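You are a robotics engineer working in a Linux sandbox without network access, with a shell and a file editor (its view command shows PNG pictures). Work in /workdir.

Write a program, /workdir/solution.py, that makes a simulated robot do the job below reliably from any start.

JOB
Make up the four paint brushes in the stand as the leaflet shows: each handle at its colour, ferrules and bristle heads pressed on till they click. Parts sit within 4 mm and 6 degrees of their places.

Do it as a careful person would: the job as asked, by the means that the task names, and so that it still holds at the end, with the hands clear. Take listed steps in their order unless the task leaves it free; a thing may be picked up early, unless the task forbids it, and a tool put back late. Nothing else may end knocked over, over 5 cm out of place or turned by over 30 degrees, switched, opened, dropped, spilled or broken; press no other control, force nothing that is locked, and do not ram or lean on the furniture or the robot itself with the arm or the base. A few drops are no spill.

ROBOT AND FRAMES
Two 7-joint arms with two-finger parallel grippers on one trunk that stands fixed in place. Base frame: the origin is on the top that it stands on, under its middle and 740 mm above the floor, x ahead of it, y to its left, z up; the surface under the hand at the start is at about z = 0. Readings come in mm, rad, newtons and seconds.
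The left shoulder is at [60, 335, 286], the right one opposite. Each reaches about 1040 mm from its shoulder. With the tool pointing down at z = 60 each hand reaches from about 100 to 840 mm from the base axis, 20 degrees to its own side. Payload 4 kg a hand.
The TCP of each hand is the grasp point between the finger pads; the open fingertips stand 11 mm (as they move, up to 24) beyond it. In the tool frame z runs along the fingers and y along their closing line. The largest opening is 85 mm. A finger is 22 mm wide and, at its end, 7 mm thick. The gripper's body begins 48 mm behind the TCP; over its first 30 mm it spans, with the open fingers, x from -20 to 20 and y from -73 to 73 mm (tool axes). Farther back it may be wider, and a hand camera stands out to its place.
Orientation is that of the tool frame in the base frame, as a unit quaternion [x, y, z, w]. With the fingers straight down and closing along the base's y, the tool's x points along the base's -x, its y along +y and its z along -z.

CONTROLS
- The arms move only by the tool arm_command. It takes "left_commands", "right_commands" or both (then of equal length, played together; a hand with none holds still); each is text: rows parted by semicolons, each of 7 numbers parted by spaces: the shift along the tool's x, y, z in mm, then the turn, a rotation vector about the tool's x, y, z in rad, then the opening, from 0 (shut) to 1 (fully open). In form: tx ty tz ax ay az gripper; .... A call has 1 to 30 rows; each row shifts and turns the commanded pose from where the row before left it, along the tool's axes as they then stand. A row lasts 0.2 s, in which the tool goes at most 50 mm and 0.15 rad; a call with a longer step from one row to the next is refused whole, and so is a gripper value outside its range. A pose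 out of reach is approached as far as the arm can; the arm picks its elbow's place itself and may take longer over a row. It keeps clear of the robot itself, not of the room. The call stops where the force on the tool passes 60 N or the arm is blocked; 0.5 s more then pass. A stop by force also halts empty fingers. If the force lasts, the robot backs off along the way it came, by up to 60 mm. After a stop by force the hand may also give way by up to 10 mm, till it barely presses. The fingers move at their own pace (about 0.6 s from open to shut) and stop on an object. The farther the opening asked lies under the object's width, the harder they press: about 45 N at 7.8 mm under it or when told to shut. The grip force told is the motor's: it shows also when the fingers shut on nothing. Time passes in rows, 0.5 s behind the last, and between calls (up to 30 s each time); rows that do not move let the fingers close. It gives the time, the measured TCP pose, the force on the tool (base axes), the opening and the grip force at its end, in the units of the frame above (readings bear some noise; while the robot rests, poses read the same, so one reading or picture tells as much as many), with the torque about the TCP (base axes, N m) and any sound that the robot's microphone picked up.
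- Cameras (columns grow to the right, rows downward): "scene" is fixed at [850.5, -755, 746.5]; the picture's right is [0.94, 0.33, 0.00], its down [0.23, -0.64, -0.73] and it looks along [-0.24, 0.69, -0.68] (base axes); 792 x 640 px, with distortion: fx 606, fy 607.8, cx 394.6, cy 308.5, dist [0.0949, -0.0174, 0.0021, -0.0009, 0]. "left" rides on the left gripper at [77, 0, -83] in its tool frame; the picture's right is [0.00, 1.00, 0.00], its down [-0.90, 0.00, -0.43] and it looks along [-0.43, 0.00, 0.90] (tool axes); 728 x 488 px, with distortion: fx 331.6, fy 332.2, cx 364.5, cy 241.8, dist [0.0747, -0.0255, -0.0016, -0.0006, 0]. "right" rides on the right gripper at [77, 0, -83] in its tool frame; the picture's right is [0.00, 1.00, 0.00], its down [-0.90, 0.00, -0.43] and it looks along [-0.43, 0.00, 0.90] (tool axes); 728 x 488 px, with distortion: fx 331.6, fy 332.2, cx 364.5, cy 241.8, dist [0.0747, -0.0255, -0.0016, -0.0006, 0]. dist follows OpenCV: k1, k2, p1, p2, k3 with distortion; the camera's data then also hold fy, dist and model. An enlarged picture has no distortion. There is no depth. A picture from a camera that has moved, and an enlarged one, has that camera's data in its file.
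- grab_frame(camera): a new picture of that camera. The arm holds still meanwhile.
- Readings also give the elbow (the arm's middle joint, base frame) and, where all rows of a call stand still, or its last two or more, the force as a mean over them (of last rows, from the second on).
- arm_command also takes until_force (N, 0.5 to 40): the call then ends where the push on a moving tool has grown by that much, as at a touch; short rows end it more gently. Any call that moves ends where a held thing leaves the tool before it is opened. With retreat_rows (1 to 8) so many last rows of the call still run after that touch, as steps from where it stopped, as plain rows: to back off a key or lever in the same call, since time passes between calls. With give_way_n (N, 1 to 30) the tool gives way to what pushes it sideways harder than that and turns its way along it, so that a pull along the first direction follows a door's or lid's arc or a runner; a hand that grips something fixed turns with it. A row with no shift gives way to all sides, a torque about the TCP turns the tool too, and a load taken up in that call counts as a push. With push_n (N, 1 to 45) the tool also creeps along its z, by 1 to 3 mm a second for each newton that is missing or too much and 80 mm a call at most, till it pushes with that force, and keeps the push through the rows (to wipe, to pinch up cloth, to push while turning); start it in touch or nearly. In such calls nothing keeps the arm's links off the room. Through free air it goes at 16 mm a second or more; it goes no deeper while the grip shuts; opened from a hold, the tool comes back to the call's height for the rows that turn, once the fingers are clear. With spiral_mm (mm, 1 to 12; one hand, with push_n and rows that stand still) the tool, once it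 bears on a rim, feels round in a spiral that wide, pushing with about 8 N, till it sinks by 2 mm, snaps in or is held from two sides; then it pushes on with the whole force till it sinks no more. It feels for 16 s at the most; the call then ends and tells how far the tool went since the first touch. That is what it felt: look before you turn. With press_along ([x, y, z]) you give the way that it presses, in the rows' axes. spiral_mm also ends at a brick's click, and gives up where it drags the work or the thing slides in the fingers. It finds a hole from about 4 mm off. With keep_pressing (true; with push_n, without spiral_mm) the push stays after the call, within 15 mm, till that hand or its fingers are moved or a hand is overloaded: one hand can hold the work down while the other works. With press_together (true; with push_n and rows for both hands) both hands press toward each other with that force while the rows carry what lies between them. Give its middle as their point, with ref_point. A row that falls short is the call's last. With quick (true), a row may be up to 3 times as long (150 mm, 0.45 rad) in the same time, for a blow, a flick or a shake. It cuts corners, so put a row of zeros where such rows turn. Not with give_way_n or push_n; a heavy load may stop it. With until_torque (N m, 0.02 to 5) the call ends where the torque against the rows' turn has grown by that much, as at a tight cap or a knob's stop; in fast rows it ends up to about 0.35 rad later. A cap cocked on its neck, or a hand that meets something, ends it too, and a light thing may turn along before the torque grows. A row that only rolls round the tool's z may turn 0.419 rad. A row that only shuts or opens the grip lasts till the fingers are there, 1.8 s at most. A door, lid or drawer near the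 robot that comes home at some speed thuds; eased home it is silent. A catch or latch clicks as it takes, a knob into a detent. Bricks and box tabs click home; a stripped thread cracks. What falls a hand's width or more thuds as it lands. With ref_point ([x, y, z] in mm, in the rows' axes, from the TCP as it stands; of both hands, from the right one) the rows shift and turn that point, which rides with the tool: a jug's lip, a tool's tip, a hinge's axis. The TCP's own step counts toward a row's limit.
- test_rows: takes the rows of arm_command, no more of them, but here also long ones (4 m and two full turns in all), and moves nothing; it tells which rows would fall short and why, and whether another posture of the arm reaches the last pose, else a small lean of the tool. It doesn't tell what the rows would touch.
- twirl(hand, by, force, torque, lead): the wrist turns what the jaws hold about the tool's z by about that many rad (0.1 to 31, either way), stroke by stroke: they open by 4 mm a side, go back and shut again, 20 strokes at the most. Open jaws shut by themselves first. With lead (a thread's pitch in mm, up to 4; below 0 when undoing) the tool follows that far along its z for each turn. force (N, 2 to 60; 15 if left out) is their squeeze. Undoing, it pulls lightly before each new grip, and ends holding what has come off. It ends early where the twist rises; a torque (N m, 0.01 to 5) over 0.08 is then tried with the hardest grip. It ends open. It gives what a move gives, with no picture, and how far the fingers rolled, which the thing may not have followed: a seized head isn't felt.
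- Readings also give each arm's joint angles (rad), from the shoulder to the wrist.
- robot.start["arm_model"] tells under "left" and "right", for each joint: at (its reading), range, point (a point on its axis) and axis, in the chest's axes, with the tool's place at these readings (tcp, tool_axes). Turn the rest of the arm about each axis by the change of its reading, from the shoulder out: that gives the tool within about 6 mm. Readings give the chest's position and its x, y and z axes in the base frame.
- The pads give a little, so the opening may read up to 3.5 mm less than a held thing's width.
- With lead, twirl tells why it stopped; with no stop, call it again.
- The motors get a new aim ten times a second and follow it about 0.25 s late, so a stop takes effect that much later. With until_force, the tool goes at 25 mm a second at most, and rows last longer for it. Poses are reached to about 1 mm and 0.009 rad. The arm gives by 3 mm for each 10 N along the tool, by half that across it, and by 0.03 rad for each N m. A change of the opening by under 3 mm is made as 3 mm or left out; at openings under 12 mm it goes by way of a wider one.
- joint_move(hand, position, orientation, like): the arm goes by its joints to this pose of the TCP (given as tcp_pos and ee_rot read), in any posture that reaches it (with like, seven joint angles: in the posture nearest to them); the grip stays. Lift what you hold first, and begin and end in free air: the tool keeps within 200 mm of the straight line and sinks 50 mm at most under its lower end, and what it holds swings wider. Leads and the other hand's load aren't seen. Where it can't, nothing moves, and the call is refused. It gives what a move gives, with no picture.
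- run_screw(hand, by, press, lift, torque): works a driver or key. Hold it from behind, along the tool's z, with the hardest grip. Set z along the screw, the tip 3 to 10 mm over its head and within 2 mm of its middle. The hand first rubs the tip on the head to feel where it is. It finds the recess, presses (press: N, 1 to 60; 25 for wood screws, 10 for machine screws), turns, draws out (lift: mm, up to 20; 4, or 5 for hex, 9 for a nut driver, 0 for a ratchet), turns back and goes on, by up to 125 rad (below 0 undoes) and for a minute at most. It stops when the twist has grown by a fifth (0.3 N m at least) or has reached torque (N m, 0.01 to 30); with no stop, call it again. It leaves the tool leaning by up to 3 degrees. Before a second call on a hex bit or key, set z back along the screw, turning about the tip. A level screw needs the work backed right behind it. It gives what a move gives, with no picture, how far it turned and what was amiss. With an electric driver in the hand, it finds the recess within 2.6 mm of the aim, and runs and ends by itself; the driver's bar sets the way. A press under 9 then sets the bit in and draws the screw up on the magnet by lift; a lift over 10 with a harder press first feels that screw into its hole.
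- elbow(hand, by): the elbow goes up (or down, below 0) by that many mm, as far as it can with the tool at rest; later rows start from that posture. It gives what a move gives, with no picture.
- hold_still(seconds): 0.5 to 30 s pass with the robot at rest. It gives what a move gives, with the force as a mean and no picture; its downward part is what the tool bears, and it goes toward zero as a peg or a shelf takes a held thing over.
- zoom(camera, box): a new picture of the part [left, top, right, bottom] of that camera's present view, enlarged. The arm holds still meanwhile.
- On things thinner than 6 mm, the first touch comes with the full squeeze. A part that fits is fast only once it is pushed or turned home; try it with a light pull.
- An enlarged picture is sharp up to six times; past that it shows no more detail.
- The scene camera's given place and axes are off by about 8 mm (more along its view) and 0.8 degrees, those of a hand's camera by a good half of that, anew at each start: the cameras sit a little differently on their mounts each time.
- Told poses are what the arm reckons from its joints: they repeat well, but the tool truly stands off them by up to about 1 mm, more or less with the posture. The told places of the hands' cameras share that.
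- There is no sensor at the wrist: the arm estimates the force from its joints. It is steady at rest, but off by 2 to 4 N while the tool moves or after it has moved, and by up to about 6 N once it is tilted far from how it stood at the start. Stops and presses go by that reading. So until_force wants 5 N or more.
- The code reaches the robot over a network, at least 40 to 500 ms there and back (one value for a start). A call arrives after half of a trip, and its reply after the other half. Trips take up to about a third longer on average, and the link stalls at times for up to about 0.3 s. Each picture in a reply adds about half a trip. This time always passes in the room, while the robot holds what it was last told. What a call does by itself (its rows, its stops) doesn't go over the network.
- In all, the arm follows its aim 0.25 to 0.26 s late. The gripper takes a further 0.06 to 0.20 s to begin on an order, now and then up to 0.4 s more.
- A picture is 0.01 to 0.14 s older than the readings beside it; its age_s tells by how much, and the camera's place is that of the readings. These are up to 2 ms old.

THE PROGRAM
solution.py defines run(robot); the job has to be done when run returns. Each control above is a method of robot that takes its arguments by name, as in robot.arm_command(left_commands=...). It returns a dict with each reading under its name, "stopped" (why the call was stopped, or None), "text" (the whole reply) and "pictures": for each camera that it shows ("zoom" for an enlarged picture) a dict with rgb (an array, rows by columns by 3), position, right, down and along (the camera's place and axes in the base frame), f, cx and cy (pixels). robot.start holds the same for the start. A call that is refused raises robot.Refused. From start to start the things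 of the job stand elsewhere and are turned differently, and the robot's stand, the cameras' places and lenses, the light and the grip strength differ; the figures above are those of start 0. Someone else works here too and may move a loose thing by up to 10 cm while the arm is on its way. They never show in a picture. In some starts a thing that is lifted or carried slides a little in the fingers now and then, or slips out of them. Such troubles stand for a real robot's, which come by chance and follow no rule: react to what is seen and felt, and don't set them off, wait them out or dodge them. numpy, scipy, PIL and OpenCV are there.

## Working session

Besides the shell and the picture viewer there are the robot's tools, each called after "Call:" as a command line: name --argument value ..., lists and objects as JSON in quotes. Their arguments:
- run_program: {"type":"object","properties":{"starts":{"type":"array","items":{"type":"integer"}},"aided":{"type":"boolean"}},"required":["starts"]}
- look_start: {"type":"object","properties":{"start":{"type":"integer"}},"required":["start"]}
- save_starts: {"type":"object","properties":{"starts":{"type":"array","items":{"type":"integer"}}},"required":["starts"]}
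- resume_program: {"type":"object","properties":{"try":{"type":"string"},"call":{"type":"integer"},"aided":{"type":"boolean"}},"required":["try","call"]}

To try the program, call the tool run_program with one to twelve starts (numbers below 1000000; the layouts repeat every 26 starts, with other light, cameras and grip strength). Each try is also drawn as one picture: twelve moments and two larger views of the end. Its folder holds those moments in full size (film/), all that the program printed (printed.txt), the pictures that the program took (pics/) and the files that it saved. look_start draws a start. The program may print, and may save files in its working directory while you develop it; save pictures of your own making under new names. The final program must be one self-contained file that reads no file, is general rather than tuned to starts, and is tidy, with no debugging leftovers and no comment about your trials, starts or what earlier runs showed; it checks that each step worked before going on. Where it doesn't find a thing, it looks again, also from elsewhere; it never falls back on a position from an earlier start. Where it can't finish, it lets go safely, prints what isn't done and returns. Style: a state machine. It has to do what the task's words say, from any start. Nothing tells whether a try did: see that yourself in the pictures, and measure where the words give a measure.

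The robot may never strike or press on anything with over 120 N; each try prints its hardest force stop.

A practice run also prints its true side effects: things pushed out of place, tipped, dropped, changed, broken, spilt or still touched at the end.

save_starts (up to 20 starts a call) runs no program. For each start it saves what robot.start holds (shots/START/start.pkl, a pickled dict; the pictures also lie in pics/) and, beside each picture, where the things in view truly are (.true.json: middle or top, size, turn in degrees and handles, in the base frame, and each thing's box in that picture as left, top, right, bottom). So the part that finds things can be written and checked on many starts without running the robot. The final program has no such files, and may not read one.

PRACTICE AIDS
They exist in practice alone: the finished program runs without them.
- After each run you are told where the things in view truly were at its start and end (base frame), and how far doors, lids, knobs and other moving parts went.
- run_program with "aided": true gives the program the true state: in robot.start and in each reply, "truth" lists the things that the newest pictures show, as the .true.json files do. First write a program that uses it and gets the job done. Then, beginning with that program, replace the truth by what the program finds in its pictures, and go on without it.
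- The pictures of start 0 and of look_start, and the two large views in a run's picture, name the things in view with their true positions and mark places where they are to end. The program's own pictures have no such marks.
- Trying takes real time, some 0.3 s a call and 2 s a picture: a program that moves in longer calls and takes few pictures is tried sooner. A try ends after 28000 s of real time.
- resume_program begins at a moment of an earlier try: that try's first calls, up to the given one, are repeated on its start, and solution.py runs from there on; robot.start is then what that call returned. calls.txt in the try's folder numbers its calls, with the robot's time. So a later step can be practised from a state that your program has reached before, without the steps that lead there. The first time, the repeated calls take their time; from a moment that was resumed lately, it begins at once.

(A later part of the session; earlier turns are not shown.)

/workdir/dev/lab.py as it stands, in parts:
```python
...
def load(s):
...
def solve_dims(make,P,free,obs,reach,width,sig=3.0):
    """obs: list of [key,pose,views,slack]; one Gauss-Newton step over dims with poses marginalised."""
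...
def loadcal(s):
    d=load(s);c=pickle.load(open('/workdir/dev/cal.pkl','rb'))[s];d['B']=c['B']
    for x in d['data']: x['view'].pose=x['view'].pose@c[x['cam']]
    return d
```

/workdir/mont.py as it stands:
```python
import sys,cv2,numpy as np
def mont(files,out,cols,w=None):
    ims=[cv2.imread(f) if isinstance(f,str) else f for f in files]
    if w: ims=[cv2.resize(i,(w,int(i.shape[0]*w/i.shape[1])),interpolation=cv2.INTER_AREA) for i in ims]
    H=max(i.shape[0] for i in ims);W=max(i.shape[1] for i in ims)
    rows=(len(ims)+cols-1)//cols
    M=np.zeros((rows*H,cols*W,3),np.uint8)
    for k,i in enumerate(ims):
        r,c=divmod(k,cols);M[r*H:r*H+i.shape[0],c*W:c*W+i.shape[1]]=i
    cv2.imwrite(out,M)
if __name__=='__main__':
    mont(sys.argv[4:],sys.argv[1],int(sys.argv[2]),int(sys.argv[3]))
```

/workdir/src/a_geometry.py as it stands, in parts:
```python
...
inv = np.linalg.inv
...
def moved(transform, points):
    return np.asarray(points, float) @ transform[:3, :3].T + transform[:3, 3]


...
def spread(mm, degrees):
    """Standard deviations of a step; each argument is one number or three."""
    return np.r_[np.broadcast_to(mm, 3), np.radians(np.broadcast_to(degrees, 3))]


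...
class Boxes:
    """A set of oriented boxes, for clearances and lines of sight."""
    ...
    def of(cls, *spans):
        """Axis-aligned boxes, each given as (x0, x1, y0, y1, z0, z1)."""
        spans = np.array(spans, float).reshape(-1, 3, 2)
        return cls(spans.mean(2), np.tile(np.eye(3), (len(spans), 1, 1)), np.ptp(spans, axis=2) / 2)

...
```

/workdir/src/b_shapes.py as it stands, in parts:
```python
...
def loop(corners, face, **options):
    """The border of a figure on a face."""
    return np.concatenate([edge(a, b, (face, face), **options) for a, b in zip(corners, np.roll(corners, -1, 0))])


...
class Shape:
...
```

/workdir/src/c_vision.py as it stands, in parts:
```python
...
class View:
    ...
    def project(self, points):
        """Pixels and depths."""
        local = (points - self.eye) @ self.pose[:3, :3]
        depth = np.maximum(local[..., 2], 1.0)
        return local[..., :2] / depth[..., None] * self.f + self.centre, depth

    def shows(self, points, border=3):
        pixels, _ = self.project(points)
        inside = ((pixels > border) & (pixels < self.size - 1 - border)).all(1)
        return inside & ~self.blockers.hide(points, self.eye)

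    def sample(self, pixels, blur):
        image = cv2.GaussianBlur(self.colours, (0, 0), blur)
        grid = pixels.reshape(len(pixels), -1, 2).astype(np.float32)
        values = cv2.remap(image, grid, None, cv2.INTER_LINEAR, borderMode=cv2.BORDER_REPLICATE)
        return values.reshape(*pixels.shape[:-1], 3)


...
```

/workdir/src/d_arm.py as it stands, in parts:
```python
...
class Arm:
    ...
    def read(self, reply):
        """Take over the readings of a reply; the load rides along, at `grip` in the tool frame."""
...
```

View /workdir/m1.png

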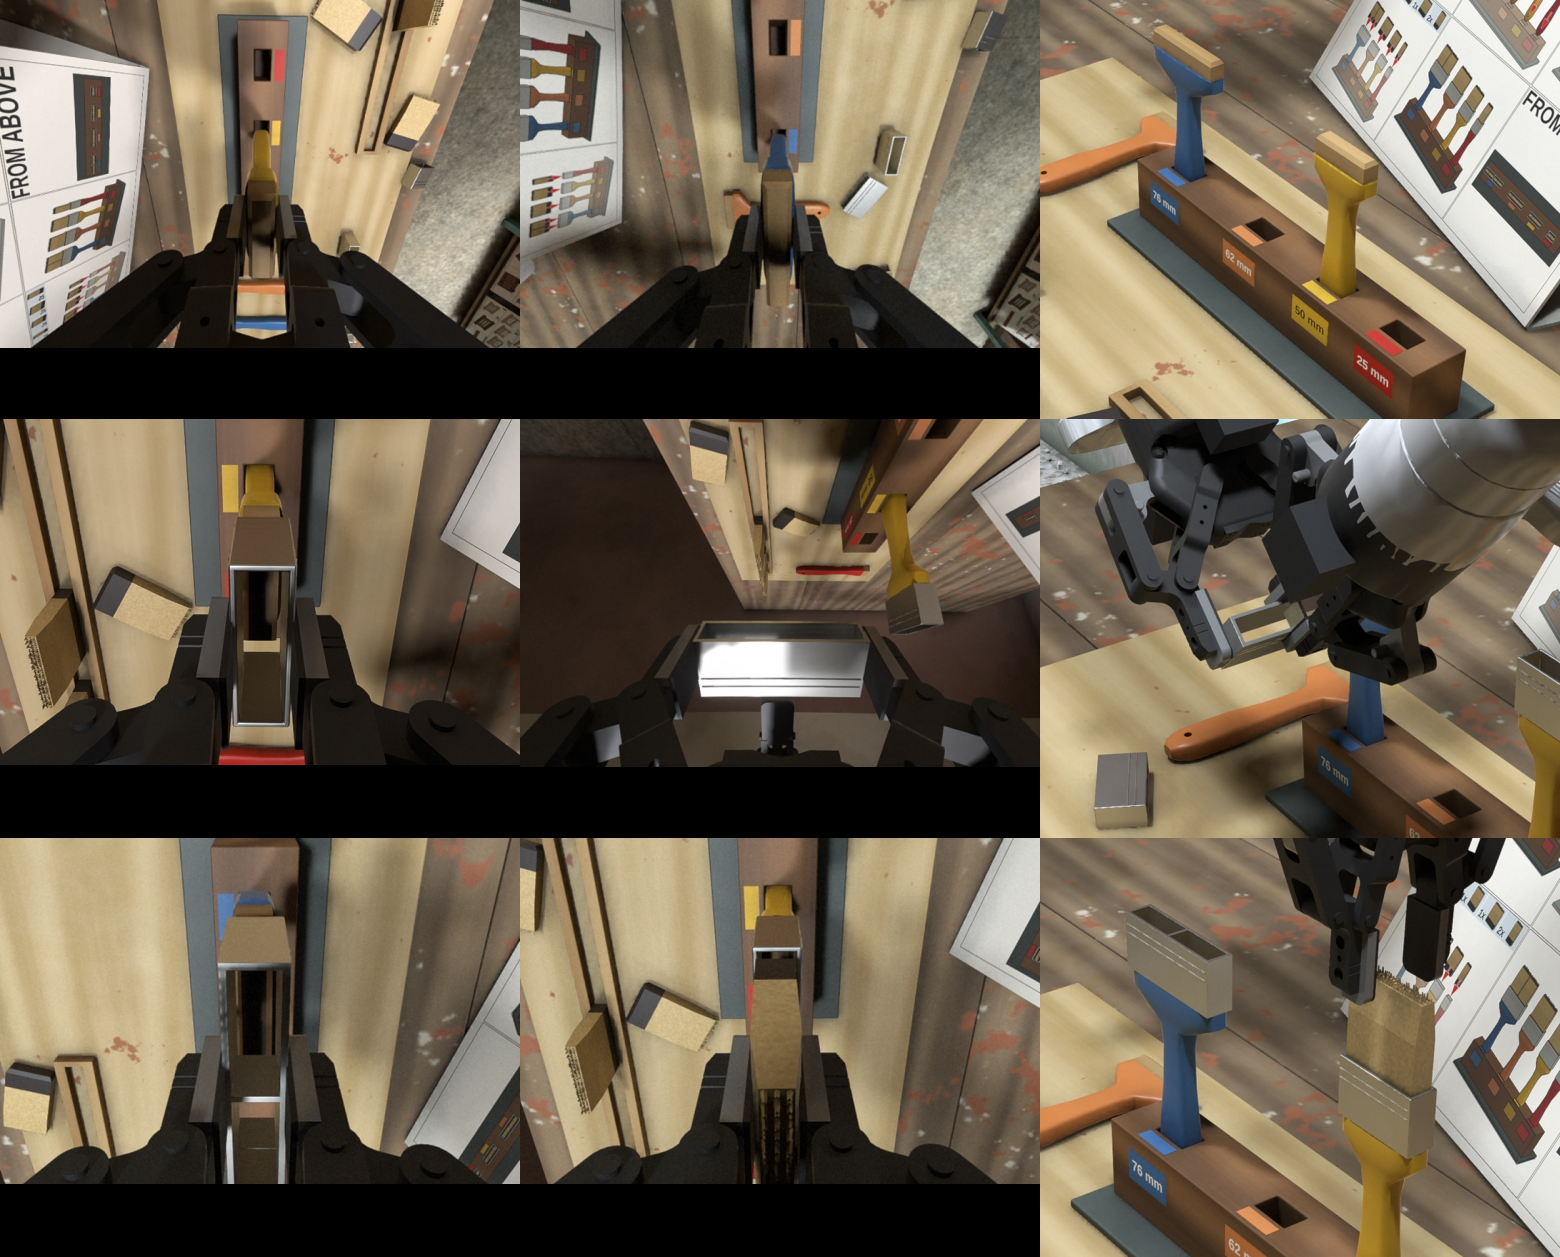

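View /workdir/m2.png

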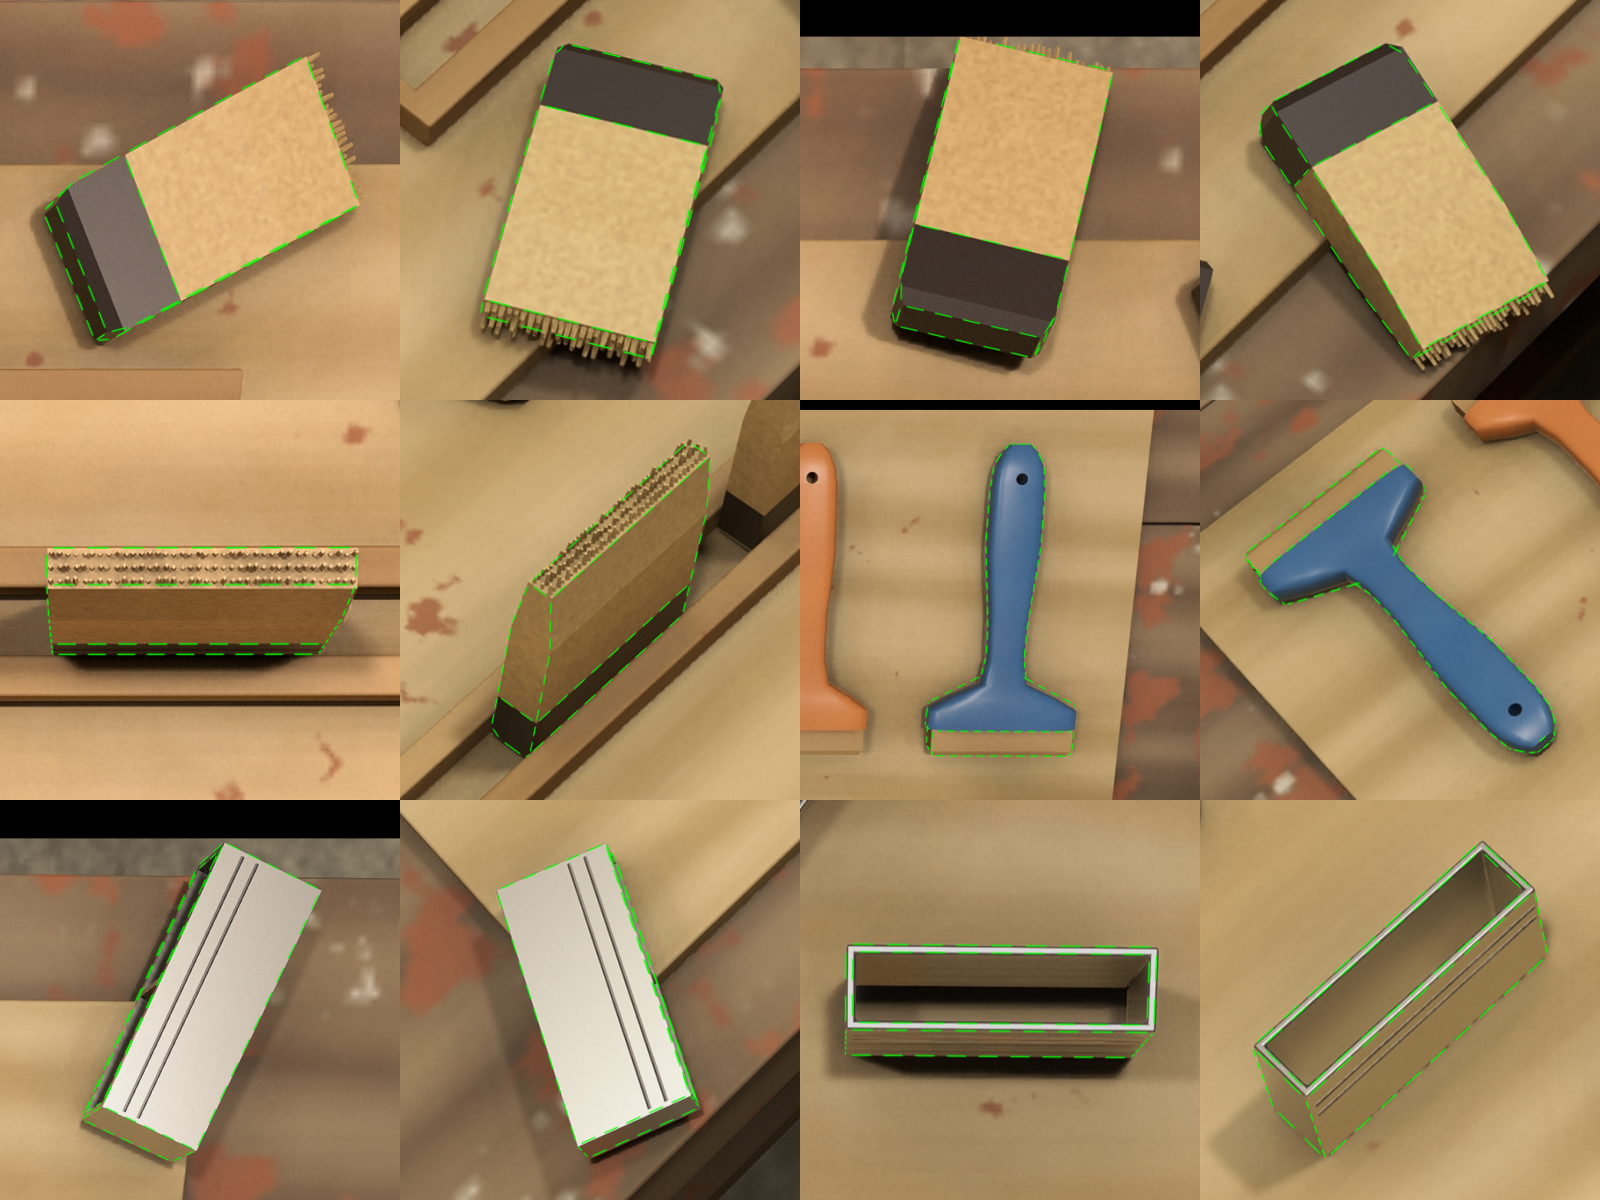

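```bash
cd /workdir && cat > dev/t4.py <<'EOF'
exec(open('/workdir/dev/lab.py').read())
import collections
PF=pickle.load(open('dev/partfits.pkl','rb'));C=collections.defaultdict(list)
for s in (0,4,6,8,17,25):
    d=loadcal(s);D=d['data'];B=d['B'];tint={}
    for x in D:
        v=x['view']
        if x['tag'] in('cal','stand'):
            p=moved(B,[(u,w,9) for u in(-75,65,90) for w in range(-200,201,20)]);p=p[v.shows(p)]
            tint.setdefault(x['cam'],[]).append(np.median(v.sample(v.project(p)[0],2),0))
    tint={k:np.median(t,0) for k,t in tint.items()};print(s,tint)
    def add(k,v,p,cam):
        p=p[v.shows(p)]
        if len(p): C[k+(' S' if cam=='scene' else ' H')]+=list(v.sample(v.project(p)[0],1.5)-tint[cam])
    for x in D:
        if x['tag']!='over': continue
        v=x['view'];cam=x['cam']
        add('board',v,moved(B,[(u,w,9) for u in(-100,95) for w in range(-400,401,20)]),cam)
        add('table',v,moved(B,[(u,w,0) for u in(-100,-50,0,50,100) for w in (-460,460,-450,450)]),cam)
        add('plate',v,moved(B,[(40,w,14) for w in range(-150,151,30)]),cam)
        add('block',v,moved(B,[(-18,w,70) for w in range(-150,151,30)]),cam)
        for (ss,t),key,T in PF:
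            if ss!=s: continue
            sg=np.sign(moved(inv(T),v.eye)[1]);up=' up' if t['tilt']<20 else ''
            if key[0]=='handle': add(t['name'].split()[0],v,moved(T,[(0,sg*7,z) for z in range(30,145,10)]),cam)
            if key[0]=='ferrule': add('tin'+up,v,moved(T,[(w,sg*8.5,10) for w in(-8,0,8)]),cam)
            if key[0]=='head':
                add('plug'+up,v,moved(T,[(w,sg*6,13) for w in(-8,0,8)]),cam);add('bristle'+up,v,moved(T,[(w,sg*6,35) for w in(-8,0,8)]),cam)
for k in sorted(C): print('%-14s'%k,*np.percentile(C[k],(3,50,97),axis=0).T)
EOF
python dev/t4.py
```

```text
0 {'scene': array([5.12, 0.15, 0.33], dtype=float32), 'left': array([5.05, 0.15, 0.3 ], dtype=float32), 'right': array([5.14, 0.1 , 0.29], dtype=float32)}
4 {'scene': array([5.07, 0.14, 0.28], dtype=float32), 'left': array([5.09, 0.14, 0.27], dtype=float32), 'right': array([5.02, 0.19, 0.32], dtype=float32)}
6 {'scene': array([5.07, 0.16, 0.35], dtype=float32), 'left': array([5.13, 0.13, 0.31], dtype=float32), 'right': array([5.13, 0.12, 0.33], dtype=float32)}
8 {'scene': array([5.08, 0.13, 0.33], dtype=float32), 'left': array([5.14, 0.16, 0.32], dtype=float32), 'right': array([5.13, 0.13, 0.3 ], dtype=float32)}
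17 {'scene': array([5.13, 0.16, 0.34], dtype=float32), 'left': array([5.19, 0.21, 0.34], dtype=float32), 'right': array([5.17, 0.18, 0.32], dtype=float32)}
25 {'scene': array([5.05, 0.09, 0.3 ], dtype=float32), 'left': array([5.  , 0.1 , 0.26], dtype=float32), 'right': array([5.02, 0.09, 0.24], dtype=float32)}
block H        [-0.63 -0.43 -0.26] [0.09 0.13 0.15] [-0.11 -0.03  0.01]
block S        [-0.65 -0.51 -0.38] [0.12 0.16 0.18] [-0.07  0.01  0.05]
blue H         [-0.4  -0.31 -0.2 ] [-0.51 -0.48 -0.42] [-0.61 -0.59 -0.55]
blue S         [-0.43 -0.39 -0.37] [-0.58 -0.54 -0.49] [-0.64 -0.62 -0.6 ]
board H        [-0.31 -0.04  0.12] [-0.02  0.    0.03] [-0.03  0.02  0.05]
board S        [-0.31 -0.05  0.08] [-0.02  0.01  0.03] [-0.04  0.02  0.05]
bristle H      [-0.03  0.07  0.17] [-0.01  0.    0.01] [-0.01  0.01  0.06]
bristle S      [-0.23  0.06  0.1 ] [-0.01  0.01  0.02] [-0.02  0.04  0.06]
bristle up H   [-0.82 -0.75 -0.59] [0.12 0.14 0.16] [0.18 0.21 0.24]
bristle up S   [-0.86 -0.57 -0.52] [0.08 0.09 0.11] [0.12 0.14 0.17]
orange H       [-0.24 -0.13  0.02] [0.2  0.27 0.29] [0.01 0.13 0.16]
orange S       [-0.28 -0.25 -0.22] [0.29 0.31 0.32] [0.18 0.21 0.25]
plate H        [-0.55 -0.45 -0.33] [-0.17 -0.16 -0.15] [-0.26 -0.25 -0.23]
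plate S        [-0.66 -0.61 -0.56] [-0.2  -0.18 -0.17] [-0.25 -0.24 -0.23]
plug H         [-1.05 -0.47 -0.29] [-0.1  -0.09 -0.02] [-0.27 -0.25 -0.21]
plug S         [-1.35 -0.92 -0.45] [-0.1  -0.04  0.  ] [-0.28 -0.23 -0.19]
plug up H      [-1.36 -1.2  -0.73] [0.07 0.1  0.13] [0.07 0.12 0.17]
plug up S      [-1.55 -1.27 -1.01] [0.06 0.09 0.11] [0.03 0.08 0.13]
red H          [-0.71 -0.6  -0.4 ] [0.7  0.88 0.96] [-0.21 -0.17 -0.14]
red S          [-1.02 -0.82 -0.72] [0.97 1.06 1.2 ] [-0.13 -0.08 -0.02]
table H        [-0.98 -0.47 -0.32] [0.01 0.04 0.27] [-0.12 -0.08 -0.01]
table S        [-0.84 -0.5  -0.37] [0.01 0.03 0.28] [-0.12 -0.09 -0.02]
tin H          [-0.67  0.43  0.56] [-0.19 -0.12 -0.09] [-0.33 -0.29 -0.2 ]
tin S          [-0.4  -0.12  0.33] [-0.13 -0.12 -0.09] [-0.27 -0.25 -0.24]
tin up H       [-0.84 -0.77 -0.75] [0.   0.01 0.03] [0.   0.02 0.03]
tin up S       [-0.39 -0.35 -0.31] [0.02 0.03 0.03] [0.03 0.06 0.07]
yellow H       [-0.24 -0.13  0.02] [0.04 0.06 0.07] [0.38 0.59 0.65]
yellow S       [-0.52 -0.23 -0.2 ] [0.06 0.07 0.09] [0.72 0.8  0.9 ]
```

```bash
cd /workdir && cat > dev/t5.py <<'EOF'
exec(open('/workdir/dev/lab.py').read())
PF=pickle.load(open('dev/partfits.pkl','rb'))
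def make(P,key):
    c=lambda a,b,c,d,z:np.array([(b,d,z),(a,d,z),(a,c,z),(b,c,z)])
    e=[loop(c(P['u0'],P['u1'],P['v0'],P['v1'],9),Z,piece=20.3),loop(c(P['r0'],P['r1'],P['w0'],P['w1'],P['rz']),Z,piece=20.3),loop(c(P['i0'],P['i1'],P['j0'],P['j1'],P['rz']),Z,piece=20.3)]
    return Shape(np.concatenate(e),Boxes.of((-23,23,-163,163,15.5,68)))
obs=[];prof=[]
for s in (0,4,6,8,17,25):
    d=loadcal(s)
    o=[[0,d['B'],[x['view']],spread(.1,.01)] for x in d['data'] if x['cam']!='scene']
    P=dict(u0=-115,u1=215,v0=-430,v1=430,r0=134,r1=166,w0=12,w1=372,i0=141,i1=159,j0=19,j1=365,rz=16)
    for r,w in [(8,3)]*4+[(4,1.2)]*3+[(2.5,.6)]*3: sh,sd=solve_dims(make,P,list(P),o,r,w)
    print(s,'%.2f'%sh,{k:round(float(x),1) for k,x in P.items()})
    for (ss,t),key,T in PF:
        if ss==s and key[0]=='ferrule' and t['tilt']>20:
            v=[x['view'] for x in d['data'] if x['tag']==t['name']][0];sg=np.sign(moved(inv(T),v.eye)[1])
            zs=np.arange(3,31.01,.25);p=moved(T,np.array([[(w,sg*8.45,z) for z in zs] for w in range(-10,11,2)]))
            l=v.sample(v.project(p)[0],1)[...,0].mean(0);l-=np.median(l)
            if abs(l[:56]).sum()>abs(l[56:]).sum(): l=l[::-1]
            prof.append(l)
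print(*['%.2f:%.2f'%(z,x) for z,x in zip(zs,np.median(prof,0)) if abs(x)>.05])
m=pickle.load(open('shots/0/start.pkl','rb'));print(m['arm_model']['left']['range'],m['pictures']['scene'].keys())
EOF
python dev/t5.py
```

```text
0 0.82 {'u0': -114.8, 'u1': 214.7, 'v0': -429.1, 'v1': 430.2, 'r0': 133.6, 'r1': 165.5, 'w0': 11.7, 'w1': 370.6, 'i0': 142.1, 'i1': 156.8, 'j0': 20.0, 'j1': 365.1, 'rz': 18.9}
4 0.83 {'u0': -115.1, 'u1': 214.2, 'v0': -429.8, 'v1': 430.7, 'r0': 133.3, 'r1': 165.1, 'w0': 13.9, 'w1': 371.6, 'i0': 141.6, 'i1': 156.4, 'j0': 20.3, 'j1': 366.0, 'rz': 18.9}
6 0.77 {'u0': -114.4, 'u1': 215.3, 'v0': -429.9, 'v1': 429.6, 'r0': 134.3, 'r1': 166.5, 'w0': 12.2, 'w1': 369.0, 'i0': 140.0, 'i1': 157.5, 'j0': 20.0, 'j1': 365.1, 'rz': 17.9}
8 0.82 {'u0': -114.3, 'u1': 215.2, 'v0': -429.3, 'v1': 429.5, 'r0': 134.3, 'r1': 166.4, 'w0': 12.2, 'w1': 371.7, 'i0': 142.7, 'i1': 157.5, 'j0': 20.1, 'j1': 365.3, 'rz': 18.3}
17 0.82 {'u0': -114.4, 'u1': 215.2, 'v0': -429.8, 'v1': 430.5, 'r0': 134.1, 'r1': 166.1, 'w0': 14.8, 'w1': 370.5, 'i0': 142.4, 'i1': 157.3, 'j0': 20.1, 'j1': 365.1, 'rz': 18.6}
25 0.83 {'u0': -114.7, 'u1': 214.8, 'v0': -430.0, 'v1': 429.9, 'r0': 134.1, 'r1': 166.1, 'w0': 14.4, 'w1': 370.3, 'i0': 142.4, 'i1': 157.3, 'j0': 20.0, 'j1': 365.5, 'rz': 17.7}
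21.50:-0.11 21.75:-0.31 22.00:-0.50 22.25:-0.68 22.50:-0.51 22.75:-0.29 23.00:-0.07 26.50:-0.11 26.75:-0.25 27.00:-0.49 27.25:-0.68 27.50:-0.48 27.75:-0.29 28.00:-0.08
[[-3.05433, 3.05433], [-2.19911, 2.19911], [-3.05433, 3.05433], [0.03491, 2.53073], [-3.05433, 3.05433], [-2.04204, 2.04204], [-3.05433, 3.05433]] dict_keys(['position', 'right', 'down', 'along', 'f', 'cx', 'cy', 'fy', 'dist', 'model', 'age_s', 'rgb'])
```

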